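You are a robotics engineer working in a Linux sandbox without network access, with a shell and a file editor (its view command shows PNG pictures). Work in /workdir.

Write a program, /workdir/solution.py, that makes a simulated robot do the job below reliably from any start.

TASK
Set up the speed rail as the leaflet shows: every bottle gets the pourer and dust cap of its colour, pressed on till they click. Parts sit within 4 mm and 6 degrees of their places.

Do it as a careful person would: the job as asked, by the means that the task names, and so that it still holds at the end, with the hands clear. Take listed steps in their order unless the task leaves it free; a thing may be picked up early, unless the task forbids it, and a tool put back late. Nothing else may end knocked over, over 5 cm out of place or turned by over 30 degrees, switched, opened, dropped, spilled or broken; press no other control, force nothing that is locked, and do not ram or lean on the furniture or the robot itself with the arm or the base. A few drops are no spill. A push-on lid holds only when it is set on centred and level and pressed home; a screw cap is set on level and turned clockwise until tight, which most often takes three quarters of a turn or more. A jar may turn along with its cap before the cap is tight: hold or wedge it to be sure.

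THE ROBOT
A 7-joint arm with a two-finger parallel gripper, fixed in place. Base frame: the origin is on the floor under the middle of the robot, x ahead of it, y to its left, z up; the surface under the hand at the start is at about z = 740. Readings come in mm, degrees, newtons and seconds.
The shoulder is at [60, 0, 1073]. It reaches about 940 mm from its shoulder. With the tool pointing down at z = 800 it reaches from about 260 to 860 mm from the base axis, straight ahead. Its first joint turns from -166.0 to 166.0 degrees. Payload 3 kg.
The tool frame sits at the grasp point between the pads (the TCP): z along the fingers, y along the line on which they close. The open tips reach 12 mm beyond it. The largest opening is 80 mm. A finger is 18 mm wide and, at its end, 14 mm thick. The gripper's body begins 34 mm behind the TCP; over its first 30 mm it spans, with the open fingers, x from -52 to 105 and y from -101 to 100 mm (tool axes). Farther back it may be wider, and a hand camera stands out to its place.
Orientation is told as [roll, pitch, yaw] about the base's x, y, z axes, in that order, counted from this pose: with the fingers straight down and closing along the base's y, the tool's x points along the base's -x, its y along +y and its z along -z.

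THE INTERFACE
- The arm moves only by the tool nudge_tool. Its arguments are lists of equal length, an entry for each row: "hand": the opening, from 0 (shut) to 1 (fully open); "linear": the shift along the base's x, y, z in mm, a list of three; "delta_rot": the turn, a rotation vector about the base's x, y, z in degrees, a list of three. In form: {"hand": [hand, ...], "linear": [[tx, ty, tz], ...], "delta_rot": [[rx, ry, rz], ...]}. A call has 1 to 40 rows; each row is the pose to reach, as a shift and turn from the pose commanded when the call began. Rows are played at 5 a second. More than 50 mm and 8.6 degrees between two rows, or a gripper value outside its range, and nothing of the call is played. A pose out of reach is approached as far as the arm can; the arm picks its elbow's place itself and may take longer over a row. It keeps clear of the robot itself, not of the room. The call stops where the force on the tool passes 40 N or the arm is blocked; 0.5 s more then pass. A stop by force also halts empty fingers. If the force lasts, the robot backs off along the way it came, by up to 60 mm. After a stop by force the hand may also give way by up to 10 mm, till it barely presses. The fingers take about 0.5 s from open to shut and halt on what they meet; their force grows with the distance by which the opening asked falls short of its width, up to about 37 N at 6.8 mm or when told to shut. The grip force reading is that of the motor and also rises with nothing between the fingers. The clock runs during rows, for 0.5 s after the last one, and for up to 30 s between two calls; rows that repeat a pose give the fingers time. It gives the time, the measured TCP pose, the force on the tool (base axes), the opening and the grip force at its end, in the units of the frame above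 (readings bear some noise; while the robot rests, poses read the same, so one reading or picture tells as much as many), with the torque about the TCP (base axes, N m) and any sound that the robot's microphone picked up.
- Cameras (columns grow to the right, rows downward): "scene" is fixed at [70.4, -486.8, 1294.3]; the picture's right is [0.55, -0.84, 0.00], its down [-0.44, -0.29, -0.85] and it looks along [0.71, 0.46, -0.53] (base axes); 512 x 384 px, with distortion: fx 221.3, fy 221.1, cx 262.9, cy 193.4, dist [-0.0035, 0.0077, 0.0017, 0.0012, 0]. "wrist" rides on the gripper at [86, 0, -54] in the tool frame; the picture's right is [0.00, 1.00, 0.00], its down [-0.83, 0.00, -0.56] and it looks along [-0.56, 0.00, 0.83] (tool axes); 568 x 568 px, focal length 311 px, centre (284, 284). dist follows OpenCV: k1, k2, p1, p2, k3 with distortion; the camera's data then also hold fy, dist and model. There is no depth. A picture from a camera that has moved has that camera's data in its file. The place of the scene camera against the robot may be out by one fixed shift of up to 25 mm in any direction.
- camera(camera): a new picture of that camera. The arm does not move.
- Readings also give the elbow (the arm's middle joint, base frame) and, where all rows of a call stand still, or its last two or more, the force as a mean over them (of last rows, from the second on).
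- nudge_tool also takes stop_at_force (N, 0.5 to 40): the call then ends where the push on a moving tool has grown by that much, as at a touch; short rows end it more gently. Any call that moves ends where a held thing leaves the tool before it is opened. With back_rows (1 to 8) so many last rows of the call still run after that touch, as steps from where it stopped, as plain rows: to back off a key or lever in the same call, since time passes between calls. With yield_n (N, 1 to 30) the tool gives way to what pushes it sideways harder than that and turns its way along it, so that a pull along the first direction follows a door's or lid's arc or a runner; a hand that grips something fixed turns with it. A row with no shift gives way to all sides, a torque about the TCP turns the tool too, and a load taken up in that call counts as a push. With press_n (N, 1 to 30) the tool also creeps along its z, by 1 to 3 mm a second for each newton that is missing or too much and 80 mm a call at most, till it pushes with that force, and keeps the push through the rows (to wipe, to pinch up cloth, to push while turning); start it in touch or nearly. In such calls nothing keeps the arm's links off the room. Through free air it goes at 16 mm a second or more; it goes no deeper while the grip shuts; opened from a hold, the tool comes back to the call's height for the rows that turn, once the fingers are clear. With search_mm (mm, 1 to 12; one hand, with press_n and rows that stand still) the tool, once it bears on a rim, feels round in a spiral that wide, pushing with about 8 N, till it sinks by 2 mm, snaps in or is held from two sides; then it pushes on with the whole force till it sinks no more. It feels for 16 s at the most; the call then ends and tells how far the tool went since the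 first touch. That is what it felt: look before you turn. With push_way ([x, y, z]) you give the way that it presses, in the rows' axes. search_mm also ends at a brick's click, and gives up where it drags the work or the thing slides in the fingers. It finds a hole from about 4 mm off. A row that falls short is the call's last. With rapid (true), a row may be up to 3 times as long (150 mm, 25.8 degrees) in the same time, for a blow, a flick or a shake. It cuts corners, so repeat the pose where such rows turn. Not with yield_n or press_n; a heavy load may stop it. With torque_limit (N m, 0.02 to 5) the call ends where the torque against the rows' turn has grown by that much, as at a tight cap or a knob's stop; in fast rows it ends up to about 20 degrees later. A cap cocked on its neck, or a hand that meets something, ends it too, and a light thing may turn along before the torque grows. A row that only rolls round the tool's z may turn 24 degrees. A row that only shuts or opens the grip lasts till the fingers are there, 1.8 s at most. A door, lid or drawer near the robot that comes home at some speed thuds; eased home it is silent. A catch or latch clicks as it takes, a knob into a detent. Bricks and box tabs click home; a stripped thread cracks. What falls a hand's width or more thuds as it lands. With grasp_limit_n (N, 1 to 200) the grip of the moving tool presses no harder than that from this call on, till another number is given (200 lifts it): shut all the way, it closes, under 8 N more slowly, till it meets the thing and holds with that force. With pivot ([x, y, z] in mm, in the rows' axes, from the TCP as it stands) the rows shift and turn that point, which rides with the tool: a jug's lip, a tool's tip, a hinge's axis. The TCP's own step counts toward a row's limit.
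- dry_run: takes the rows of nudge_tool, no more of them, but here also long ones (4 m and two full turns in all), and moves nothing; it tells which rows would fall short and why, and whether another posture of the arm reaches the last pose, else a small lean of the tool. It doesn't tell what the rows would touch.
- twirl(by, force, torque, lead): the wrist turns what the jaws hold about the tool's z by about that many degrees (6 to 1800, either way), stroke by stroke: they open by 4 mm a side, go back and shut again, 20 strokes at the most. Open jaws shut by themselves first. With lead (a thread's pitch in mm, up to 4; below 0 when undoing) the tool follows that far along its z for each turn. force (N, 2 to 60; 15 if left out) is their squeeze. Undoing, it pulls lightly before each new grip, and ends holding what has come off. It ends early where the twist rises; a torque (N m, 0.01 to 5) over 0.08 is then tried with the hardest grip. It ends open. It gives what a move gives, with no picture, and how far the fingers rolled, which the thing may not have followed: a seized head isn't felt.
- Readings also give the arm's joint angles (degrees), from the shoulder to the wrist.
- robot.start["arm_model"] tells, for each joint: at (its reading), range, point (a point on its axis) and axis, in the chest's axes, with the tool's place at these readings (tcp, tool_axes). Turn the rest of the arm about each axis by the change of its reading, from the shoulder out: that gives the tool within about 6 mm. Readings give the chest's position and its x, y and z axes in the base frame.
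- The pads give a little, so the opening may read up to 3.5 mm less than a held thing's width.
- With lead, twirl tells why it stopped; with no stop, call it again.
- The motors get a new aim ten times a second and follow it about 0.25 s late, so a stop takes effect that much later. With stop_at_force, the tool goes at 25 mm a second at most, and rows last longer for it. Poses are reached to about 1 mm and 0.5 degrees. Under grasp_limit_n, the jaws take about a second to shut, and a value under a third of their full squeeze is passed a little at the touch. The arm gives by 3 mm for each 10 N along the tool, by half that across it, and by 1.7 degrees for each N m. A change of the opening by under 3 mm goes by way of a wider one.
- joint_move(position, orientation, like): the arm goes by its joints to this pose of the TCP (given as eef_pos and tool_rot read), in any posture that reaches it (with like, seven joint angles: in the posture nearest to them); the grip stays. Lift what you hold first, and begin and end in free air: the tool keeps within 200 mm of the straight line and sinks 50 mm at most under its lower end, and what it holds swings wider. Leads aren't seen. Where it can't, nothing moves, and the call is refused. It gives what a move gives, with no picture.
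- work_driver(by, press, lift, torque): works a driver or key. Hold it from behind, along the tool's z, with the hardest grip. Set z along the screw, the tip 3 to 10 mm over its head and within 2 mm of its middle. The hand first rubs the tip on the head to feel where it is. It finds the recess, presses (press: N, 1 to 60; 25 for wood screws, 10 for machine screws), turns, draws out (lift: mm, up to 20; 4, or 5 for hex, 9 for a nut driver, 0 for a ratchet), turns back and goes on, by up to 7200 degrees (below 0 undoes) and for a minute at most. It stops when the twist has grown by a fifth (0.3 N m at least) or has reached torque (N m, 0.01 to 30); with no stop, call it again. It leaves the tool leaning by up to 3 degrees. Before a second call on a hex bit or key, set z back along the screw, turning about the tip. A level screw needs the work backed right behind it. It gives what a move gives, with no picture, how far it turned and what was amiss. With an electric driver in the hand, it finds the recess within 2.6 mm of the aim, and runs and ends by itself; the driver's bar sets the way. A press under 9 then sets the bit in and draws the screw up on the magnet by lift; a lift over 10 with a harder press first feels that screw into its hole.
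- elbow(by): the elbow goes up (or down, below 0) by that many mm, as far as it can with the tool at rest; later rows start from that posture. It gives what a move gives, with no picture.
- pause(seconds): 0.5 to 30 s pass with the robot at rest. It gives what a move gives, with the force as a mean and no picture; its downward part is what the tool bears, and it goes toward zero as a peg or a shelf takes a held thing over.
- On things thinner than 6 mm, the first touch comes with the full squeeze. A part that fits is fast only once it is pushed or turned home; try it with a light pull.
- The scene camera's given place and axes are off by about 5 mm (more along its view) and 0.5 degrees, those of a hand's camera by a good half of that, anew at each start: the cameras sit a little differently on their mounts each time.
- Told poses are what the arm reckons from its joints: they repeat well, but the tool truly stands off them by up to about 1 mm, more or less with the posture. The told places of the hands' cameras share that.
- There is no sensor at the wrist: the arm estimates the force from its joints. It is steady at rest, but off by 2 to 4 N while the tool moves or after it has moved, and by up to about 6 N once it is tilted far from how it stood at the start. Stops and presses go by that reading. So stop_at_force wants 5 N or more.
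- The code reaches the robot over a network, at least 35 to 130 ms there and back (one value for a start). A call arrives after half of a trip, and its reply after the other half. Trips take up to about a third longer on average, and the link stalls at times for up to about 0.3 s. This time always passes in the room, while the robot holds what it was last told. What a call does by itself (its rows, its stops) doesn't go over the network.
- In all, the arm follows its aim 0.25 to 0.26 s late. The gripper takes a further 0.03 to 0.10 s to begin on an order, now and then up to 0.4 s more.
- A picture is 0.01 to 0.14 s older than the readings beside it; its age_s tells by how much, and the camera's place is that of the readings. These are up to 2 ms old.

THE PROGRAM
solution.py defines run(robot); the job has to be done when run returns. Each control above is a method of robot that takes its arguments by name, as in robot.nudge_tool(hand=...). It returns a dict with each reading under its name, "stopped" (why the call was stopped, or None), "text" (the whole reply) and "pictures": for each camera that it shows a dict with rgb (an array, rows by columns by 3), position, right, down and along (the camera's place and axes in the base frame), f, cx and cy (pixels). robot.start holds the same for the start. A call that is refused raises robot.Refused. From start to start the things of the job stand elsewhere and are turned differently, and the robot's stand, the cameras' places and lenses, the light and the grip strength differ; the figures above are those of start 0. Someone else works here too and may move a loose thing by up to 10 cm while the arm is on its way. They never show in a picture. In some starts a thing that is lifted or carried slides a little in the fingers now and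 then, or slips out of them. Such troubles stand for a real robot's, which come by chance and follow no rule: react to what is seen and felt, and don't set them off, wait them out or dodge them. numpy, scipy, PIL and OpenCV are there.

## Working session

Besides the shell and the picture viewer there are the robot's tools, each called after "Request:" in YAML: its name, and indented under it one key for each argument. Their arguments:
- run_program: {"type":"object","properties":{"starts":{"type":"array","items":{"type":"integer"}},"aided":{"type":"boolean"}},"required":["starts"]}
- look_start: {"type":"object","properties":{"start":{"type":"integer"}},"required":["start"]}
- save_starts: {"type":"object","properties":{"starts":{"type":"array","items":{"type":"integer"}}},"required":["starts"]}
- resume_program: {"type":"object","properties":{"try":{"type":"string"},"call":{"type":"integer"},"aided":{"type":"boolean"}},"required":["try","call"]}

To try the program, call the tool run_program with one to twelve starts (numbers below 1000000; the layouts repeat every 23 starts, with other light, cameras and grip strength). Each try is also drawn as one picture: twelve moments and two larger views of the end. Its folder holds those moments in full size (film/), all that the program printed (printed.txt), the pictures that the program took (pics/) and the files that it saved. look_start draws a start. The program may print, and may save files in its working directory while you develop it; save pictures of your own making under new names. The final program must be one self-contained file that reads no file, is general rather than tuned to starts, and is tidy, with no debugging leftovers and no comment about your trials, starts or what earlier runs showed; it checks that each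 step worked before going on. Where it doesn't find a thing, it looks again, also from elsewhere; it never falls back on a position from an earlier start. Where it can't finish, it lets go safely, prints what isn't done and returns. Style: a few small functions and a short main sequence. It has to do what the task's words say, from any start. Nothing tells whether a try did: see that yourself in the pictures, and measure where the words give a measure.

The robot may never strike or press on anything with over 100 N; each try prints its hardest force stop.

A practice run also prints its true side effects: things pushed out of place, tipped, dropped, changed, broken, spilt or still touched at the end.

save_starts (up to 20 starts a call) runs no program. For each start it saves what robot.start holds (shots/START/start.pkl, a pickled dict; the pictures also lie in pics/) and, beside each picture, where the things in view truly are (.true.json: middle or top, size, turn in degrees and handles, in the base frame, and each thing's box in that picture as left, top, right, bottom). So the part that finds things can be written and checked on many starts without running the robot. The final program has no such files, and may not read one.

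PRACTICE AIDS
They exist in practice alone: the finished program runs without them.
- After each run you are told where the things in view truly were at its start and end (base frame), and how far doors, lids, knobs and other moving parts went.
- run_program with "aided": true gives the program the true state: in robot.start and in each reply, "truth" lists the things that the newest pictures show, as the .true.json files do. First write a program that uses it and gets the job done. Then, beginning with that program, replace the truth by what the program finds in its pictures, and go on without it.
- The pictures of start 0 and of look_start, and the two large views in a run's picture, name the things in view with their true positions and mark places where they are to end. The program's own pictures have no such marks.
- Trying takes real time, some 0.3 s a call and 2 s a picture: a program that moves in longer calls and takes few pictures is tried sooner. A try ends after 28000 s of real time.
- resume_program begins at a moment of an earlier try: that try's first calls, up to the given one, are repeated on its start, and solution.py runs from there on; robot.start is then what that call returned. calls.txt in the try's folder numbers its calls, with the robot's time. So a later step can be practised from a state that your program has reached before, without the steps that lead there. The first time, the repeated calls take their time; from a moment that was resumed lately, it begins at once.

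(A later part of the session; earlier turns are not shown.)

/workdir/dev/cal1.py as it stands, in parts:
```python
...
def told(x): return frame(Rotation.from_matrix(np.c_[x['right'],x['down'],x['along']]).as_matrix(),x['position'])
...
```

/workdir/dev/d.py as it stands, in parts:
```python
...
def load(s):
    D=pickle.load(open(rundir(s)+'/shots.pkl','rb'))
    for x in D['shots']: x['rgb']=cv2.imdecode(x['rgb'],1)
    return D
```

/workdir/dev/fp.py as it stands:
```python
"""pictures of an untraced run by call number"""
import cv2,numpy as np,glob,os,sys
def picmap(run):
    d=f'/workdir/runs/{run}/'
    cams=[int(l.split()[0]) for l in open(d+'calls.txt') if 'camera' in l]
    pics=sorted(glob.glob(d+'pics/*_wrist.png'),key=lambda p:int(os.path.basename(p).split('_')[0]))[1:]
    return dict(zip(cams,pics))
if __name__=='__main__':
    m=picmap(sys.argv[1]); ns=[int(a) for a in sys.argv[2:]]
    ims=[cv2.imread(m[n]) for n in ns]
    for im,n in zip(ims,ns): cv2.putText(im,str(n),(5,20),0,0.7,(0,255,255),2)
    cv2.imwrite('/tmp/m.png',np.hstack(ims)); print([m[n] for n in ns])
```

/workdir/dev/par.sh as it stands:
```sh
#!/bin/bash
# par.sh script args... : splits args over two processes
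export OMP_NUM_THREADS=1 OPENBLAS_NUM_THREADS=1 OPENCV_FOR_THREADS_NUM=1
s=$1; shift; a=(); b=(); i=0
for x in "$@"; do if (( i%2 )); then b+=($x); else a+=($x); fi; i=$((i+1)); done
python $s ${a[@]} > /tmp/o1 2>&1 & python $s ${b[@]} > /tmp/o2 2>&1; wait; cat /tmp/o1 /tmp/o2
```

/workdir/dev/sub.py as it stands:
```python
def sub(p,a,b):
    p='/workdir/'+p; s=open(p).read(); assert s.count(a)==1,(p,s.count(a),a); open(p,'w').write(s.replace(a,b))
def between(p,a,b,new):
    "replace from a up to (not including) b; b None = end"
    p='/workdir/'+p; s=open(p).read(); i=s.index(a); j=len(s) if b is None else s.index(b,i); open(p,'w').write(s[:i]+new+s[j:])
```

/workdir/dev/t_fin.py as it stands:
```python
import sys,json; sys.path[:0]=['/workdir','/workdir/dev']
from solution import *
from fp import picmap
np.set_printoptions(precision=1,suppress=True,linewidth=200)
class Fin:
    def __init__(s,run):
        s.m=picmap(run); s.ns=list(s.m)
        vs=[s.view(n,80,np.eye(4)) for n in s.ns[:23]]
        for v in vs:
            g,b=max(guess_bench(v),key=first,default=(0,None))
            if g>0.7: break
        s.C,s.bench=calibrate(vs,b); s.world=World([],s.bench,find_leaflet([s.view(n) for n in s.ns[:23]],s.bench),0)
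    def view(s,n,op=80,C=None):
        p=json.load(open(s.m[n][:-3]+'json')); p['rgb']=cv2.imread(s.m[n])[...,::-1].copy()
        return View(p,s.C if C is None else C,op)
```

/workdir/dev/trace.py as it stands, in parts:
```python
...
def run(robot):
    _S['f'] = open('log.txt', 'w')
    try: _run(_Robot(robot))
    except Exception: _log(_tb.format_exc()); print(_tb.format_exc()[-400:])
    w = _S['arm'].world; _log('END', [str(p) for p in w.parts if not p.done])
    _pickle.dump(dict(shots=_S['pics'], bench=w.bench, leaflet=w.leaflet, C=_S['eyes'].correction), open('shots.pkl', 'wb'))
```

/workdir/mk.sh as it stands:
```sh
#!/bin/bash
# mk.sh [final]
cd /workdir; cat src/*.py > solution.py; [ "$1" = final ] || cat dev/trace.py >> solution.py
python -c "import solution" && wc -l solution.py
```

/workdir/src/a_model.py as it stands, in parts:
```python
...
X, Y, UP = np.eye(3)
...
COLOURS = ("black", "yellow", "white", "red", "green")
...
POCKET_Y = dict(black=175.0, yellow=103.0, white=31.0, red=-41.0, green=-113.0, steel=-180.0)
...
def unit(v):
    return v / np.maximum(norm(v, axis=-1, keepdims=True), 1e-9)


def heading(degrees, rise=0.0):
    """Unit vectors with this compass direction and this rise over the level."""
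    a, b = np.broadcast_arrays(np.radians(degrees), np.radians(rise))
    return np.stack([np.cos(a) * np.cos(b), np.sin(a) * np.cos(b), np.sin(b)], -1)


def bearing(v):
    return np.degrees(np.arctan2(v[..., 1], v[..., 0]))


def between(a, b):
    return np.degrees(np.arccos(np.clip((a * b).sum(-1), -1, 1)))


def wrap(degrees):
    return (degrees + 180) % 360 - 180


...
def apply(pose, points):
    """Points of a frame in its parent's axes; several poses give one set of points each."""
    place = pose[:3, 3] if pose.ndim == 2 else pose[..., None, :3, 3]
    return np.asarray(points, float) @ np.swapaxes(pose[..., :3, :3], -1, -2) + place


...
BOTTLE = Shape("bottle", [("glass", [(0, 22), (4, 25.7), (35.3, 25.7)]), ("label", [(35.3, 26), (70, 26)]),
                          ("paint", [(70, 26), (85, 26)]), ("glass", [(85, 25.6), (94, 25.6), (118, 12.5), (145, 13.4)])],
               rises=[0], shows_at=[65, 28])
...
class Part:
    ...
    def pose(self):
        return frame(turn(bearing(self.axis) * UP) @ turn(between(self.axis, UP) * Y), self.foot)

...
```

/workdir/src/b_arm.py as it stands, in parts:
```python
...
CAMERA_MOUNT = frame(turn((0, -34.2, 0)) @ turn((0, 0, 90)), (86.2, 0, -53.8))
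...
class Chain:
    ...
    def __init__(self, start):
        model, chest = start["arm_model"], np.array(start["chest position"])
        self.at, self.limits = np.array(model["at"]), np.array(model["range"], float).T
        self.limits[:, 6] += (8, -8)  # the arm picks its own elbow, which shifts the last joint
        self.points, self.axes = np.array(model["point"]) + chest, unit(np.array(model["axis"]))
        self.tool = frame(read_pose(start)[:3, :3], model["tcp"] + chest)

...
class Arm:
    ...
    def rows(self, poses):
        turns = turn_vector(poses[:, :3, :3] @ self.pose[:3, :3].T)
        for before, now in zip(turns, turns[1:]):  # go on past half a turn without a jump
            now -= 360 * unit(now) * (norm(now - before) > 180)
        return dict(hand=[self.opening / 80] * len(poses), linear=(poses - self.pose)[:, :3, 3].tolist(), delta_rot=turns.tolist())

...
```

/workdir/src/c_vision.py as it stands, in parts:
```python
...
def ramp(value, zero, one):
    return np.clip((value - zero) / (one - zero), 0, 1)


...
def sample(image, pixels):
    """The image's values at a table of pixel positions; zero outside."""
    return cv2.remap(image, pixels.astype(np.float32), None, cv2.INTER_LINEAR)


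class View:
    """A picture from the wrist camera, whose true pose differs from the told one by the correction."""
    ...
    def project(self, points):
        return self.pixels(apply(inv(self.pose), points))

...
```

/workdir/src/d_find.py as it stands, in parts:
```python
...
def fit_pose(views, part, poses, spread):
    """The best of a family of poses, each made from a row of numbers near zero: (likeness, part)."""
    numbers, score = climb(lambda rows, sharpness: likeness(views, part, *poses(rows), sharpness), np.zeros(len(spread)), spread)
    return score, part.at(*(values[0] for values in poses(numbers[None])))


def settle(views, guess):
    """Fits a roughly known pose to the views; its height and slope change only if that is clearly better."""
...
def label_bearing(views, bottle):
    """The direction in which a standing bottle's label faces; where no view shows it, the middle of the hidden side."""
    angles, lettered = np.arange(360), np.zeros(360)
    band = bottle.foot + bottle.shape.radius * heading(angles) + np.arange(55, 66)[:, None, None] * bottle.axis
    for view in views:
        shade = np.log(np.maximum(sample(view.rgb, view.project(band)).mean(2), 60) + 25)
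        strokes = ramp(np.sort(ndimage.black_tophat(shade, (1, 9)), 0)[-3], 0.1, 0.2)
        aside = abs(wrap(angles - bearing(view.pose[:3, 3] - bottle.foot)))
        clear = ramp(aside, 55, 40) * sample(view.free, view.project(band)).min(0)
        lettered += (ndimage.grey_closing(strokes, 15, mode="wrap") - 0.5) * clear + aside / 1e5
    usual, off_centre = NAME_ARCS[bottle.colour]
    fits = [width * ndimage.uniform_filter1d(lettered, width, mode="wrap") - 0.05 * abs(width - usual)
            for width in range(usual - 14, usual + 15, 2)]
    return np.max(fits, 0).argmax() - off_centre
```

Request:
run_program:
  starts: [690015,690009,690022,690003,690014,690016]
  aided: false

```text
start 690015: the program ran to its end; ended at 1195 s after 834 calls; force stops 0; side effects: none; picture: runs/032_start690015/film.png
truly, at the start (base frame, mm): small rum bottle middle [735.0, -394.0, 822.0], turned 20.0 degrees; small pineapple bottle middle [455.0, 227.0, 812.0], turned -26.0 degrees; small syrup bottle middle [560.0, -235.0, 822.0], turned 74.0 degrees; small bitter bottle middle [830.0, 272.0, 812.0], turned 107.0 degrees; small lime bottle middle [524.0, 329.0, 822.0], turned 168.0 degrees; short jigger middle [572.0, -163.0, 791.0], turned -87.0 degrees; black pourer middle [454.0, 83.0, 770.0], turned 57.0 degrees; black dust cap middle [467.0, 38.0, 758.0], turned -133.0 degrees; yellow pourer middle [617.0, 266.0, 780.0], turned 167.0 degrees; yellow dust cap middle [495.0, -376.0, 768.0], turned 15.0 degrees; white pourer middle [431.0, -271.0, 770.0], turned 12.0 degrees; white dust cap middle [450.0, -129.0, 758.0], turned -93.0 degrees; red pourer middle [483.0, -84.0, 770.0], turned 102.0 degrees; red dust cap middle [558.0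, 44.0, 768.0], turned -18.0 degrees; green pourer middle [547.0, -24.0, 780.0], turned -16.0 degrees; green dust cap middle [550.0, -331.0, 768.0], turned -62.0 degrees
truly, at the end (base frame, mm): small rum bottle middle [664.0, 154.0, 830.0], turned -90.0 degrees; small pineapple bottle middle [664.0, 82.0, 830.0], turned -90.0 degrees; small syrup bottle middle [664.0, 10.0, 830.0], turned -91.0 degrees; small bitter bottle middle [664.0, -61.0, 830.0], turned -90.0 degrees; small lime bottle middle [664.0, -133.0, 830.0], turned -88.0 degrees; short jigger middle [664.0, -201.0, 799.0], turned -32.0 degrees; black pourer middle [664.0, 154.0, 912.0], turned 102.0 degrees; black dust cap middle [664.0, 154.0, 932.0], turned -118.0 degrees; yellow pourer middle [664.0, 82.0, 912.0], turned -122.0 degrees; yellow dust cap middle [664.0, 82.0, 932.0], turned 37.0 degrees; white pourer middle [664.0, 10.0, 912.0], turned 87.0 degrees; white dust cap middle [664.0, 10.0, 932.0], turned -79.0 degrees; red pourer middle [664.0, -61.0, 912.0], turned 57.0 degrees; red dust cap middle [664.0, -61.0, 932.0], turned -14.0 degrees; green pourer middle [664.0, -133.0, 912.0], turned -22.0 degrees; green dust cap middle [664.0, -133.0, 932.0], turned -63.0 degrees
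The speed rail is set up.

start 690009: the program ran to its end; ended at 1585 s after 1088 calls; force stops 0; side effects: none; picture: runs/032_start690009/film.png
truly, at the start (base frame, mm): small rum bottle middle [930.0, 21.0, 765.0], turned -123.0 degrees; small pineapple bottle middle [439.0, 189.0, 765.0], turned -43.0 degrees; small syrup bottle middle [812.0, 194.0, 822.0], turned -36.0 degrees; small bitter bottle middle [271.0, 525.0, 822.0], turned -82.0 degrees; small lime bottle middle [492.0, 725.0, 812.0], turned 145.0 degrees; short jigger middle [732.0, 408.0, 791.0], turned -102.0 degrees; black pourer middle [602.0, 545.0, 780.0], turned 124.0 degrees; black dust cap middle [680.0, 33.0, 758.0], turned -176.0 degrees; yellow pourer middle [327.0, 669.0, 770.0], turned -53.0 degrees; yellow dust cap middle [738.0, 117.0, 768.0], turned -92.0 degrees; white pourer middle [663.0, 478.0, 780.0], turned 68.0 degrees; white dust cap middle [527.0, 307.0, 768.0], turned -131.0 degrees; red pourer middle [617.0, 247.0, 780.0], turned 77.0 degrees; red dust cap middle [892.0, 129.0, 768.0], turned -36.0 degrees; green pourer middle [311.0, 402.0, 770.0], turned -69.0 degrees; green dust cap middle [802.0, 304.0, 768.0], turned -99.0 degrees
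truly, at the end (base frame, mm): small rum bottle middle [502.0, 507.0, 830.0], turned -47.0 degrees; small pineapple bottle middle [552.0, 457.0, 830.0], turned -45.0 degrees; small syrup bottle middle [603.0, 406.0, 830.0], turned -45.0 degrees; small bitter bottle middle [654.0, 355.0, 830.0], turned -44.0 degrees; small lime bottle middle [705.0, 305.0, 830.0], turned -45.0 degrees; short jigger middle [753.0, 258.0, 799.0], turned -136.0 degrees; black pourer middle [502.0, 507.0, 912.0], turned 160.0 degrees; black dust cap middle [502.0, 507.0, 932.0], turned -156.0 degrees; yellow pourer middle [552.0, 457.0, 912.0], turned -114.0 degrees; yellow dust cap middle [552.0, 457.0, 932.0], turned -87.0 degrees; white pourer middle [603.0, 406.0, 912.0], turned -19.0 degrees; white dust cap middle [603.0, 406.0, 932.0], turned -114.0 degrees; red pourer middle [654.0, 355.0, 912.0], turned 46.0 degrees; red dust cap middle [654.0, 355.0, 932.0], turned 12.0 degrees; green pourer middle [705.0, 305.0, 912.0], turned -124.0 degrees; green dust cap middle [705.0, 305.0, 932.0], turned -54.0 degrees
Trying again: the yellow bottle slipped from the fingers.
The speed rail is set up.

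start 690022: the program ran to its end; ended at 1222 s after 849 calls; force stops 0; side effects: none; picture: runs/032_start690022/film.png
truly, at the start (base frame, mm): small rum bottle middle [722.0, -542.0, 812.0], turned -34.0 degrees; small pineapple bottle middle [624.0, 199.0, 822.0], turned -23.0 degrees; small syrup bottle middle [636.0, -496.0, 822.0], turned -33.0 degrees; small bitter bottle middle [740.0, 255.0, 822.0], turned -24.0 degrees; small lime bottle middle [885.0, 124.0, 765.0], turned -92.0 degrees; short jigger middle [755.0, -264.0, 791.0], turned -126.0 degrees; black pourer middle [471.0, -122.0, 770.0], turned 139.0 degrees; black dust cap middle [795.0, -391.0, 758.0], turned -68.0 degrees; yellow pourer middle [494.0, 43.0, 780.0], turned 122.0 degrees; yellow dust cap middle [552.0, -472.0, 768.0], turned -35.0 degrees; white pourer middle [476.0, -296.0, 770.0], turned -36.0 degrees; white dust cap middle [501.0, -218.0, 768.0], turned -87.0 degrees; red pourer middle [763.0, -9.0, 780.0], turned -15.0 degrees; red dust cap middle [525.0, -355.0, 768.0], turned 39.0 degrees; green pourer middle [750.0, -101.0, 780.0], turned 159.0 degrees; green dust cap middle [565.0, 22.0, 768.0], turned -7.0 degrees
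truly, at the end (base frame, mm): small rum bottle middle [663.0, 55.0, 830.0], turned -91.0 degrees; small pineapple bottle middle [664.0, -18.0, 830.0], turned -91.0 degrees; small syrup bottle middle [664.0, -90.0, 830.0], turned -90.0 degrees; small bitter bottle middle [665.0, -160.0, 830.0], turned -89.0 degrees; small lime bottle middle [665.0, -233.0, 830.0], turned -91.0 degrees; short jigger middle [664.0, -300.0, 799.0], turned 173.0 degrees; black pourer middle [663.0, 55.0, 912.0], turned 157.0 degrees; black dust cap middle [663.0, 55.0, 932.0], turned -46.0 degrees; yellow pourer middle [664.0, -18.0, 912.0], turned 81.0 degrees; yellow dust cap middle [664.0, -18.0, 932.0], turned 7.0 degrees; white pourer middle [664.0, -90.0, 912.0], turned -27.0 degrees; white dust cap middle [664.0, -90.0, 932.0], turned -76.0 degrees; red pourer middle [665.0, -160.0, 912.0], turned -16.0 degrees; red dust cap middle [665.0, -160.0, 932.0], turned 108.0 degrees; green pourer middle [665.0, -233.0, 912.0], turned 88.0 degrees; green dust cap middle [665.0, -233.0, 932.0], turned -38.0 degrees
The speed rail is set up.

start 690003: the program ran to its end; ended at 1659 s after 1095 calls; force stops 0; side effects: none; picture: runs/032_start690003/film.png
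truly, at the start (base frame, mm): small rum bottle middle [878.0, -322.0, 765.0], turned -83.0 degrees; small pineapple bottle middle [451.0, 57.0, 812.0], turned -155.0 degrees; small syrup bottle middle [731.0, -432.0, 812.0], turned -39.0 degrees; small bitter bottle middle [668.0, 271.0, 822.0], turned -171.0 degrees; small lime bottle middle [459.0, 186.0, 812.0], turned -92.0 degrees; short jigger middle [602.0, -442.0, 760.0], turned -1.0 degrees; black pourer middle [567.0, 92.0, 780.0], turned 77.0 degrees; black dust cap middle [506.0, -36.0, 768.0], turned 97.0 degrees; yellow pourer middle [573.0, 175.0, 780.0], turned -4.0 degrees; yellow dust cap middle [780.0, -119.0, 768.0], turned 142.0 degrees; white pourer middle [463.0, -131.0, 757.0], turned -68.0 degrees; white dust cap middle [768.0, -197.0, 768.0], turned 173.0 degrees; red pourer middle [708.0, 405.0, 770.0], turned 44.0 degrees; red dust cap middle [474.0, -107.0, 749.0], turned -96.0 degrees; green pourer middle [483.0, 259.0, 770.0], turned -154.0 degrees; green dust cap middle [471.0, -284.0, 749.0], turned -86.0 degrees
truly, at the end (base frame, mm): small rum bottle middle [664.0, 155.0, 830.0], turned -89.0 degrees; small pineapple bottle middle [663.0, 83.0, 830.0], turned -91.0 degrees; small syrup bottle middle [663.0, 10.0, 830.0], turned -90.0 degrees; small bitter bottle middle [663.0, -61.0, 830.0], turned -83.0 degrees; small lime bottle middle [663.0, -133.0, 830.0], turned -89.0 degrees; short jigger middle [664.0, -199.0, 799.0], turned 113.0 degrees; black pourer middle [664.0, 155.0, 912.0], turned -59.0 degrees; black dust cap middle [664.0, 155.0, 932.0], turned 118.0 degrees; yellow pourer middle [663.0, 83.0, 912.0], turned 26.0 degrees; yellow dust cap middle [663.0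, 83.0, 932.0], turned 164.0 degrees; white pourer middle [663.0, 10.0, 912.0], turned -10.0 degrees; white dust cap middle [663.0, 10.0, 932.0], turned -168.0 degrees; red pourer middle [663.0, -61.0, 912.0], turned -33.0 degrees; red dust cap middle [663.0, -61.0, 932.0], turned 120.0 degrees; green pourer middle [663.0, -133.0, 912.0], turned 141.0 degrees; green dust cap middle [663.0, -133.0, 932.0], turned 157.0 degrees
Trying again: the black pourer slipped from the fingers.
The speed rail is set up.

start 690014: the program ran to its end; ended at 1342 s after 938 calls; force stops 0; side effects: none; picture: runs/032_start690014/film.png
truly, at the start (base frame, mm): small rum bottle middle [830.0, -105.0, 812.0], turned -50.0 degrees; small pineapple bottle middle [466.0, 214.0, 812.0], turned 14.0 degrees; small syrup bottle middle [746.0, 16.0, 822.0], turned 3.0 degrees; small bitter bottle middle [576.0, 523.0, 822.0], turned 117.0 degrees; small lime bottle middle [702.0, 479.0, 822.0], turned -62.0 degrees; short jigger middle [603.0, -219.0, 781.0], turned -170.0 degrees; black pourer middle [802.0, 427.0, 770.0], turned 176.0 degrees; black dust cap middle [738.0, 239.0, 768.0], turned -32.0 degrees; yellow pourer middle [676.0, 610.0, 770.0], turned -115.0 degrees; yellow dust cap middle [467.0, -89.0, 758.0], turned 19.0 degrees; white pourer middle [479.0, 500.0, 770.0], turned 146.0 degrees; white dust cap middle [580.0, 163.0, 768.0], turned -22.0 degrees; red pourer middle [455.0, 107.0, 770.0], turned 91.0 degrees; red dust cap middle [731.0, -223.0, 758.0], turned -125.0 degrees; green pourer middle [586.0, 261.0, 767.0], turned -175.0 degrees; green dust cap middle [798.0, 125.0, 759.0], turned 91.0 degrees
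truly, at the end (base frame, mm): small rum bottle middle [664.0, 355.0, 830.0], turned -89.0 degrees; small pineapple bottle middle [665.0, 284.0, 830.0], turned -89.0 degrees; small syrup bottle middle [664.0, 210.0, 830.0], turned -90.0 degrees; small bitter bottle middle [663.0, 139.0, 830.0], turned -90.0 degrees; small lime bottle middle [665.0, 67.0, 830.0], turned -91.0 degrees; short jigger middle [664.0, 1.0, 799.0], turned 161.0 degrees; black pourer middle [664.0, 355.0, 912.0], turned -106.0 degrees; black dust cap middle [664.0, 355.0, 932.0], turned -2.0 degrees; yellow pourer middle [665.0, 284.0, 912.0], turned -8.0 degrees; yellow dust cap middle [665.0, 284.0, 932.0], turned 60.0 degrees; white pourer middle [664.0, 210.0, 912.0], turned -172.0 degrees; white dust cap middle [664.0, 210.0, 932.0], turned -21.0 degrees; red pourer middle [663.0, 139.0, 912.0], turned 121.0 degrees; red dust cap middle [663.0, 139.0, 932.0], turned -56.0 degrees; green pourer middle [665.0, 67.0, 912.0], turned -82.0 degrees; green dust cap middle [665.0, 67.0, 932.0], turned -158.0 degrees
The speed rail is set up.

start 690016: the program ran to its end; ended at 1327 s after 889 calls; force stops 0; side effects: none; picture: runs/032_start690016/film.png
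truly, at the start (base frame, mm): small rum bottle middle [732.0, 70.0, 812.0], turned -169.0 degrees; small pineapple bottle middle [489.0, 747.0, 822.0], turned 102.0 degrees; small syrup bottle middle [592.0, 106.0, 766.0], turned -41.0 degrees; small bitter bottle middle [589.0, 732.0, 812.0], turned -32.0 degrees; small lime bottle middle [428.0, 572.0, 822.0], turned -137.0 degrees; short jigger middle [677.0, 520.0, 791.0], turned -180.0 degrees; black pourer middle [523.0, 241.0, 757.0], turned 116.0 degrees; black dust cap middle [613.0, 366.0, 768.0], turned -141.0 degrees; yellow pourer middle [313.0, 625.0, 770.0], turned -49.0 degrees; yellow dust cap middle [722.0, 251.0, 768.0], turned -127.0 degrees; white pourer middle [380.0, 398.0, 770.0], turned 124.0 degrees; white dust cap middle [619.0, 321.0, 768.0], turned -71.0 degrees; red pourer middle [359.0, 690.0, 770.0], turned -55.0 degrees; red dust cap middle [584.0, 390.0, 768.0], turned -57.0 degrees; green pourer middle [629.0, 579.0, 780.0], turned 159.0 degrees; green dust cap middle [559.0, 197.0, 758.0], turned -44.0 degrees
truly, at the end (base frame, mm): small rum bottle middle [536.0, 544.0, 830.0], turned -43.0 degrees; small pineapple bottle middle [588.0, 492.0, 830.0], turned -47.0 degrees; small syrup bottle middle [639.0, 442.0, 830.0], turned -45.0 degrees; small bitter bottle middle [690.0, 391.0, 830.0], turned -47.0 degrees; small lime bottle middle [740.0, 339.0, 830.0], turned -45.0 degrees; short jigger middle [788.0, 292.0, 799.0], turned 118.0 degrees; black pourer middle [536.0, 544.0, 912.0], turned -120.0 degrees; black dust cap middle [536.0, 544.0, 932.0], turned -154.0 degrees; yellow pourer middle [588.0, 492.0, 912.0], turned -110.0 degrees; yellow dust cap middle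 [588.0, 492.0, 932.0], turned -110.0 degrees; white pourer middle [639.0, 442.0, 912.0], turned 81.0 degrees; white dust cap middle [639.0, 442.0, 932.0], turned -82.0 degrees; red pourer middle [690.0, 391.0, 912.0], turned -120.0 degrees; red dust cap middle [690.0, 391.0, 932.0], turned -69.0 degrees; green pourer middle [740.0, 339.0, 912.0], turned 130.0 degrees; green dust cap middle [740.0, 339.0, 932.0], turned -50.0 degrees
The speed rail is set up.
```

```bash
cd /workdir; cat > /tmp/a.py <<'E'
import sys; sys.path.insert(0,'/workdir/dev')
from t_fin import *
F=Fin('032_start690003')
b=Part(BOTTLE,'red',apply(F.bench,(3.8,-41,758.)),UP)
for n in F.ns:
    if n<450: continue
    v=F.view(n); c=b.foot+60*UP; e=v.pose[:3,3]-c; px=v.project(c[None])[0]
    if norm(e)<300 and (px>40).all() and (px<528).all() and between(unit(e),UP)>22 and abs(wrap(bearing(e)-180))<50:
        s,f=fit_pose([v],b,lambda rows:(b.middle+rows@[X,Y],np.tile(UP,(len(rows),1))),(1,1))
        if s>.35: print(n,apply(inv(F.bench),(v.told@inv(CAMERA_MOUNT))[:3,3]).round(),'side',round(wrap(bearing(e)-180)),'rise',round(90-between(unit(e),UP)),(f.foot-b.foot)[:2],label_bearing([v],f))
E
python /tmp/a.py
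```

```text
551 [-71. -93. 944.] side 35 rise 38 [-0.4  0.3] 35
554 [-86. -33. 944.] side -5 rise 38 [-0.   0.5] 356
557 [-60.  23. 943.] side -45 rise 38 [-0.7 -0.3] 315
573 [-71. -92. 944.] side 35 rise 38 [ 0.  -0.4] 199
576 [-86. -33. 944.] side -5 rise 38 [ 0.7 -0.3] 188
579 [-60.  23. 944.] side -45 rise 38 [ 0.2 -0.9] 189
594 [-70. -92. 944.] side 35 rise 38 [ 0.2 -0.3] 186
597 [-86. -33. 944.] side -5 rise 38 [ 0.2 -0.6] 178
600 [-61.  23. 944.] side -45 rise 38 [-0.1 -1.5] 174
619 [ -75. -156.  944.] side 45 rise 33 [-0.6 -0.6] 186
622 [-85. -96. 944.] side 11 rise 38 [ 0.1 -0.5] 187
625 [-53. -43. 944.] side -32 rise 47 [-0.1 -0.5] 177
640 [ -76. -156.  944.] side 44 rise 33 [-1.2 -0.5] 187
643 [-85. -96. 944.] side 11 rise 38 [-0.6 -0.1] 188
646 [-53. -43. 945.] side -32 rise 47 [ 0.5 -0.6] 177
661 [ -76. -156.  944.] side 45 rise 33 [-1.5 -1.1] 186
664 [-84. -95. 944.] side 11 rise 38 [-1.  -0.6] 188
667 [-53. -43. 944.] side -32 rise 47 [-0.  -0.5] 177
841 [  14.   27. 1000.] side -31 rise 63 [-0.4 -0.7] 188
844 [-62.  52. 971.] side -44 rise 40 [-0.6 -0.9] 187
867 [-28.   3. 981.] side 12 rise 60 [-0.6 -1. ] 185
870 [-38.  30. 981.] side -25 rise 50 [-0.4 -0.4] 175
886 [  3. -41. 958.] side -43 rise 65 [-0.7 -0.8] 176
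893 [-31. -65. 982.] side 35 rise 53 [-0.2 -1.1] 184
896 [-38. -37. 982.] side -4 rise 53 [-0.3 -1. ] 178
899 [-26. -12. 982.] side -44 rise 53 [-0.8 -1.2] 174
921 [ -38. -104.  982.] side 17 rise 52 [-0.2 -0.2] 187
949 [ -20.  -58. 1021.] side 35 rise 56 [-1.4  0.2] 185
952 [ -25.  -39. 1020.] side -4 rise 56 [-1.2  1.3] 179
955 [ -17.  -21. 1021.] side -44 rise 56 [-0.7  1. ] 189
979 [ -22. -126. 1021.] side 49 rise 47 [-1.7  0.4] 187
982 [ -25. -107. 1020.] side 19 rise 54 [-0.5  0.4] 184
1029 [ -1.  32. 985.] side -29 rise 58 [-0.8  0.3] 175
1032 [ -47.   53. 1011.] side -47 rise 42 [-0.9  0.6] 188
1047 [  3.  31. 985.] side -38 rise 63 [-1.4  0.5] 176
1057 [ -25.   31. 1021.] side -27 rise 53 [-1.4  0.5] 173
1087 [ -66. -118.  934.] side 36 rise 28 [-1.4  0.4] 186
```

```bash
cd /workdir && cat dev/t_lab2.py; cat > /tmp/a.py <<'E'
import sys; sys.path.insert(0,'/workdir/dev')
from t_fin import *
F=Fin('032_start690003')
b=Part(BOTTLE,'red',apply(F.bench,(3.9,-41.6,758.)),UP)
rows=[];angles=np.arange(360)
for n in (594,597,600):
    v=F.view(n)
    big=b.foot+26*heading(np.arange(80,280,1/6))+np.arange(72,40,-.3)[:,None,None]*UP
    rows.append(sample(v.rgb,v.project(big))[...,::-1])
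    band = b.foot + 26 * heading(angles) + np.arange(55, 66)[:, None, None] * UP
    shade = np.log(np.maximum(sample(v.rgb, v.project(band)).mean(2), 60) + 25)
    strokes = ramp(np.sort(ndimage.black_tophat(shade, (1, 9)), 0)[-3], 0.1, 0.2)
    aside = abs(wrap(angles - bearing(v.pose[:3, 3] - b.foot))); clear=ramp(aside,55,40)
    im=np.dstack([clear,strokes,ndimage.grey_closing(strokes,15,mode='wrap')])[:,80:280]
    rows.append(cv2.resize(np.uint8(255*im),(1200,20),interpolation=cv2.INTER_NEAREST))
cv2.imwrite('/tmp/m.png',np.vstack(rows))
E
python /tmp/a.py
```

```text
import re,glob,sys,collections,numpy as np
E=collections.defaultdict(list)
for f in [f for a in sys.argv[1:] for f in glob.glob(f'/workdir/runs/{a}_*/log.txt')]:
    L=open(f).read().split('\n')
    for a,b in zip(L,L[1:]):
        m=re.search(r'check_seat = (\w+) bottle True.*yaw (\S+)',a);n=re.search(r'label_bearing = (\S+)',b)
        if m and n:
            y=float(m[2]);e=(float(n[1])-(y-90)+180)%360-180
            if min(abs(y+90),abs(y+45))<12: E[m[1]].append(int(e))
for c,e in E.items(): print(c,np.mean(e).round(1),sorted(e))
```

View /tmp/m.png

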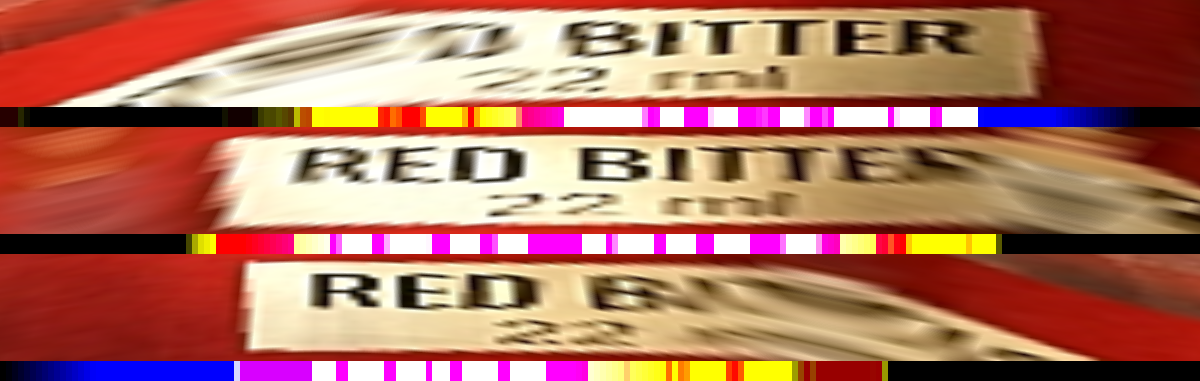

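```bash
cd /workdir && cat > dev/t_lab3.py <<'E'
# collects check_seat triples of bottles from traced aided runs and untraced runs -> /tmp/lab_<run>.pkl
from t_fin import *
import pickle,os,re
NAME=dict(black='rum',yellow='pineapple',white='syrup',red='bitter',green='lime')
for run in sys.argv[1:]:
    d=f'/workdir/runs/{run}/';out=[]
    try:
        if os.path.exists(d+'shots.pkl'):
            S=pickle.load(open(d+'shots.pkl','rb'));B,C=S['bench'],S['C']
            for tag,g in groupby(S['shots'],lambda p:p['tag']):
                g=list(g);m=re.match(r'check_seat (\w+) bottle',tag or '')
                if m and len(g)==3:
                    y=[t['yaw'] for p in g for t in p['truth'] or [] if NAME[m[1]] in t['name']]
                    out.append([m[1],[{k:p[k] for k in('rgb','position','right','down','along','f','cx','cy')} for p in g],(y[-1]-90)%360 if y else None])
        else:
            F=Fin(run);B,C=F.bench,F.C;J=[json.load(open(F.m[n][:-3]+'json')) for n in F.ns]
            for c in COLOURS:
                mid=apply(B,(3.8,POCKET_Y[c],758+BOTTLE.middle));ok=[abs(norm(j['position']-mid)-231.5)<9 for j in J]
                for i in range(60,len(J)-2):
                    if all(ok[i:i+3]): out.append([c,[dict(J[k],rgb=np.fromfile(F.m[F.ns[k]],np.uint8)) for k in range(i,i+3)],None])
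        for o in out:
            vs=[View(dict(p,rgb=cv2.imdecode(p['rgb'],1)[...,::1 if os.path.exists(d+'shots.pkl') else -1].copy()),C,80) for p in o[1]]
            s,f=settle(vs,Part(BOTTLE,o[0],apply(B,(3.8,POCKET_Y[o[0]],758.)),UP))
            o[1]=[dict(v.picture,rgb=cv2.imencode('.png',v.rgb)[1]) for v in vs];o+=[s,f.foot,C,bearing(-B[:3,0])%360]
        pickle.dump(out,open(f'/tmp/lab_{run}.pkl','wb'))
    except Exception as e: print(run,repr(e)[:80])
E
cat > dev/t_lab4.py <<'E'
from t_fin import *
import pickle,glob,collections,final_v3 as old
E=collections.defaultdict(list);diff=[];n=0
for f in sorted(glob.glob('/tmp/lab_*.pkl')):
    for c,ps,true,s,foot,C,front in pickle.load(open(f,'rb')):
        if s<.3: continue
        vs=[View(dict(p,rgb=cv2.imdecode(p['rgb'],1)),C,80) for p in ps];b=Part(BOTTLE,c,foot,UP)
        o,w=old.label_bearing(vs,b),label_bearing(vs,b);n+=1
        if true is not None and min(abs(wrap(true-front)),abs(wrap(w-front)))<14: E[c].append((wrap(o-true),wrap(w-true)))
        if true is None and min(abs(wrap(o-front)),abs(wrap(w-front)))<14 and abs(wrap(o-w))>1: diff.append((f[9:-4],c,int(o),int(w)))
print(n,diff)
for c,e in E.items():
    e=np.array(e).astype(int);print(c,len(e),'old',dict(sorted(collections.Counter(e[:,0].tolist()).items())),'new',dict(sorted(collections.Counter(e[:,1].tolist()).items())))
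E
python - <<'E'
import sys; sys.path.insert(0,'dev')
from sub import sub
sub('src/d_find.py','''        shade = np.log(np.maximum(sample(view.rgb, view.project(band)).mean(2), 60) + 25)
''','''        grey = sample(view.rgb, view.project(band)).mean(2)
        darkest = np.maximum(0.55 * ndimage.maximum_filter(grey, (1, 19)), 60)  # so that a fringe beside the paper is no stroke
        shade = np.log(np.maximum(grey, darkest) + 25)
''')
E
./mk.sh final; cd dev; time ./par.sh t_lab3.py $(cd ../runs; ls -d 017_* 021_* 022_* 023_* 024_* 030_* 025_* 026_* 031_* 032_*); python t_lab4.py
```

```text
1592 solution.py
real	1m50.:00s
user	3m20.346s
sys	0m4.146s
Traceback (most recent call last):
  File "/workdir/dev/t_lab4.py", line 6, in <module>
    if s<.3: continue
       ^^^^
TypeError: '<' not supported between instances of 'str' and 'float'
```

```bash
cd /workdir/dev && ls /tmp/lab_* | grep -v start; sed -i "s#/tmp/lab_\*.pkl#/tmp/lab_0*_start*.pkl#" t_lab4.py; ls -lt /tmp/lab_0* | tail -3; find /tmp -maxdepth 1 -name 'lab_*.pkl' ! -newer t_lab3.py | wc -l
```

```text
/tmp/lab_016.pkl
/tmp/lab_021.pkl
-rw-r--r-- 1 agent agent        5 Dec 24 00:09 /tmp/lab_017_start19.pkl
-rw-r--r-- 1 agent agent 44491000 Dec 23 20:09 /tmp/lab_016.pkl
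-rw-r--r-- 1 agent agent 34957275 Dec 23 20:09 /tmp/lab_021.pkl
2
```

```bash
cd /workdir/dev && python t_lab4.py
```

```text
690 [('025_start2301', 'yellow', 182, 180), ('025_start2303', 'red', 187, 191), ('025_start2303', 'red', 183, 185), ('025_start2305', 'green', 187, 185), ('025_start2305', 'green', 180, 178), ('025_start2322', 'green', 177, 175), ('025_start2322', 'green', 178, 176), ('026_start23002', 'yellow', 178, 176), ('026_start23009', 'yellow', 233, 231), ('026_start23009', 'white', 218, 213), ('031_start460009', 'yellow', 233, 231), ('031_start460009', 'yellow', 229, 231), ('031_start460021', 'yellow', 170, 168), ('032_start690003', 'yellow', 172, 170), ('032_start690003', 'yellow', 185, 183), ('032_start690003', 'red', 188, 194), ('032_start690003', 'red', 187, 189), ('032_start690003', 'red', 181, 187), ('032_start690003', 'green', 183, 186), ('032_start690003', 'green', 183, 185), ('032_start690003', 'green', 181, 183), ('032_start690003', 'green', 182, 184)]
red 2 old {0: 2} new {0: 2}
green 1 old {0: 1} new {0: 1}
white 1 old {0: 1} new {0: 1}
```

```bash
cd /workdir/dev && python - <<'E'
import pickle,glob,os
print([(f[9:-4].replace('_start','/'),len(L:=pickle.load(open(f,'rb'))),sum(o[2] is not None for o in L),sum(o[3]>.3 for o in L),int(os.path.exists(f'../runs/{f[9:-4]}/shots.pkl'))) for f in sorted(glob.glob('/tmp/lab_0*_start*.pkl'))[::4]].__repr__().replace('np.int64',''))
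for f in ('/tmp/lab_016.pkl','/tmp/lab_021.pkl'):
    L=pickle.load(open(f,'rb')); print(len(L),[type(x).__name__ for x in L[0]])
E
cat /tmp/o1 /tmp/o2; grep -l "lab_" *.py
```

```text
[('017/13', 3, 3, (0), 1), ('017/5', 0, 0, 0, 1), ('021/59', 0, 0, 0, 1), ('022/71', 0, 0, 0, 1), ('022/88', 1, 1, (1), 1), ('023/106', 0, 0, 0, 1), ('024/115', 0, 0, 0, 1), ('024/127', 0, 0, 0, 1), ('025/2305', 30, 0, (30), 0), ('026/23002', 29, 0, (29), 0), ('026/23014', 30, 0, (30), 0), ('030/4', 0, 0, 0, 1), ('031/460017', 32, 0, (32), 0), ('032/690009', 26, 0, (26), 0), ('032/690022', 27, 0, (27), 0)]
98 ['str', 'str', 'str', 'str', 'str', 'str', 'str']
77 ['str', 'str', 'str', 'str', 'str', 'str', 'str']
t_lab3.py
t_lab4.py
x.py
```

```bash
cd /workdir/dev && python - <<'E'
from sub import sub
sub('t_lab3.py',"                if m and len(g)==3:\n","                for g in [g[i:i+3] for i in range(0,len(g),3)] if m and len(g)%3==0 else ():\n")
E
./par.sh t_lab3.py $(cd ../runs; ls -d 017_* 021_* 022_* 023_* 024_* 030_*); python t_lab4.py | tail -5
```

```text
690 [('025_start2301', 'yellow', 182, 180), ('025_start2303', 'red', 187, 191), ('025_start2303', 'red', 183, 185), ('025_start2305', 'green', 187, 185), ('025_start2305', 'green', 180, 178), ('025_start2322', 'green', 177, 175), ('025_start2322', 'green', 178, 176), ('026_start23002', 'yellow', 178, 176), ('026_start23009', 'yellow', 233, 231), ('026_start23009', 'white', 218, 213), ('031_start460009', 'yellow', 233, 231), ('031_start460009', 'yellow', 229, 231), ('031_start460021', 'yellow', 170, 168), ('032_start690003', 'yellow', 172, 170), ('032_start690003', 'yellow', 185, 183), ('032_start690003', 'red', 188, 194), ('032_start690003', 'red', 187, 189), ('032_start690003', 'red', 181, 187), ('032_start690003', 'green',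 183, 186), ('032_start690003', 'green', 183, 185), ('032_start690003', 'green', 181, 183), ('032_start690003', 'green', 182, 184)]
red 2 old {0: 2} new {0: 2}
green 1 old {0: 1} new {0: 1}
white 1 old {0: 1} new {0: 1}Traceback (most recent call last):
  File "<stdin>", line 2, in <module>
  File "/workdir/dev/sub.py", line 2, in sub
    p='/workdir/'+p; s=open(p).read(); assert s.count(a)==1,(p,s.count(a),a); open(p,'w').write(s.replace(a,b))
                       ~~~~^^^
FileNotFoundError: [Errno 2] No such file or directory: '/workdir/t_lab3.py'
```

```bash
cd /workdir/dev && python - <<'E' && ./par.sh t_lab3.py $(cd ../runs; ls -d 017_* 021_* 022_* 023_* 024_* 030_*) && python t_lab4.py | tail -n +2
from sub import sub
sub('dev/t_lab3.py',"                if m and len(g)==3:\n","                for g in [g[i:i+3] for i in range(0,len(g),3)] if m and len(g)%3==0 else ():\n")
E
```

```text
black 30 old {-2: 1, -1: 8, 0: 18, 1: 3} new {-2: 1, -1: 8, 0: 18, 1: 3}
yellow 46 old {-2: 2, -1: 11, 0: 22, 1: 8, 2: 3} new {-2: 2, -1: 11, 0: 24, 1: 7, 2: 2}
white 35 old {-1: 2, 0: 16, 1: 13, 2: 4} new {-1: 4, 0: 15, 1: 12, 2: 4}
green 36 old {-2: 1, -1: 12, 0: 21, 1: 2} new {-2: 1, -1: 12, 0: 19, 1: 4}
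red 35 old {-1: 16, 0: 17, 1: 2} new {-1: 16, 0: 17, 1: 2}
```

```bash
cd /workdir/dev && cat > t_lab5.py <<'E'
from t_fin import *
import pickle,glob,collections,final_v3 as old
T={115:'91 90 90 91 89',121:'45 45 46 43 45',125:'46 44 44 47 44',126:'90 92 90 90 89',127:'48 45 43 45 45',135:'89 89 88 89 91',
2301:'90 89 90 90 90',2303:'92 91 92 89 89',2305:'89 90 89 92 90',2307:'90 89 88 88 93',2313:'91 91 91 90 91',2322:'91 92 91 92 93',
23002:'88 91 91 90 90',23004:'88 89 90 90 90',23008:'87 91 92 90 91',23009:'47 46 45 43 45',23014:'90 89 92 90 90',23019:'44 44 45 45 44',
460015:'91 89 88 87 89',460016:'43 45 46 46 45',460017:'91 93 92 90 90',460018:'45 48 43 45 45',460021:'89 91 92 90 91',460009:'45 46 46 43 46',
690015:'90 90 91 90 88',690009:'47 45 45 44 45',690022:'91 91 90 89 91',690003:'89 91 90 83 89',690014:'89 89 90 90 91',690016:'43 47 45 47 45'}
E=collections.defaultdict(list)
for s,t in T.items():
    L=pickle.load(open(sorted(f for f in glob.glob(f'/tmp/lab_0*_start{s}.pkl') if '030' not in f[:13])[-1],'rb'))
    for c,y in zip(COLOURS,t.split()):
        own=[o for o in L if o[0]==c and o[3]>.3 and max(abs(norm(p['position']-o[4]-BOTTLE.middle*UP)-231.5) for p in o[1])<9 and abs(np.mean([wrap(bearing(p['position']-o[4])-o[6]) for p in o[1]]))<15]
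        if not own: continue
        _,ps,_,_,foot,C,front=own[-1];vs=[View(dict(p,rgb=cv2.imdecode(p['rgb'],1)),C,80) for p in ps];b=Part(BOTTLE,c,foot,UP)
        e=[int(wrap(f(vs,b)+int(y)+90)) for f in (old.label_bearing,label_bearing)];E[c].append(e)
        if abs(e[1])>2: print(s,c,e)
for c,e in E.items():
    e=np.array(e);print(c,len(e),'old',dict(sorted(collections.Counter(e[:,0].tolist()).items())),'new',dict(sorted(collections.Counter(e[:,1].tolist()).items())))
E
python t_lab5.py
```

```text
23009 green [-3, -3]
black 30 old {-1: 7, 0: 17, 1: 6} new {-1: 7, 0: 17, 1: 6}
yellow 28 old {-1: 4, 0: 13, 1: 9, 2: 2} new {-1: 6, 0: 15, 1: 6, 2: 1}
white 29 old {-1: 5, 0: 14, 1: 10} new {-1: 5, 0: 14, 1: 10}
red 24 old {-6: 1, -1: 9, 0: 11, 1: 2, 2: 1} new {-1: 9, 0: 12, 1: 2, 2: 1}
green 25 old {-3: 1, -1: 7, 0: 11, 1: 6} new {-3: 1, -1: 6, 0: 13, 1: 4, 2: 1}
```

```bash
cd /workdir && ./mk.sh final && cp solution.py dev/final_v4.py; python -c "print(920000%23)"
```

```text
1592 solution.py
0
```

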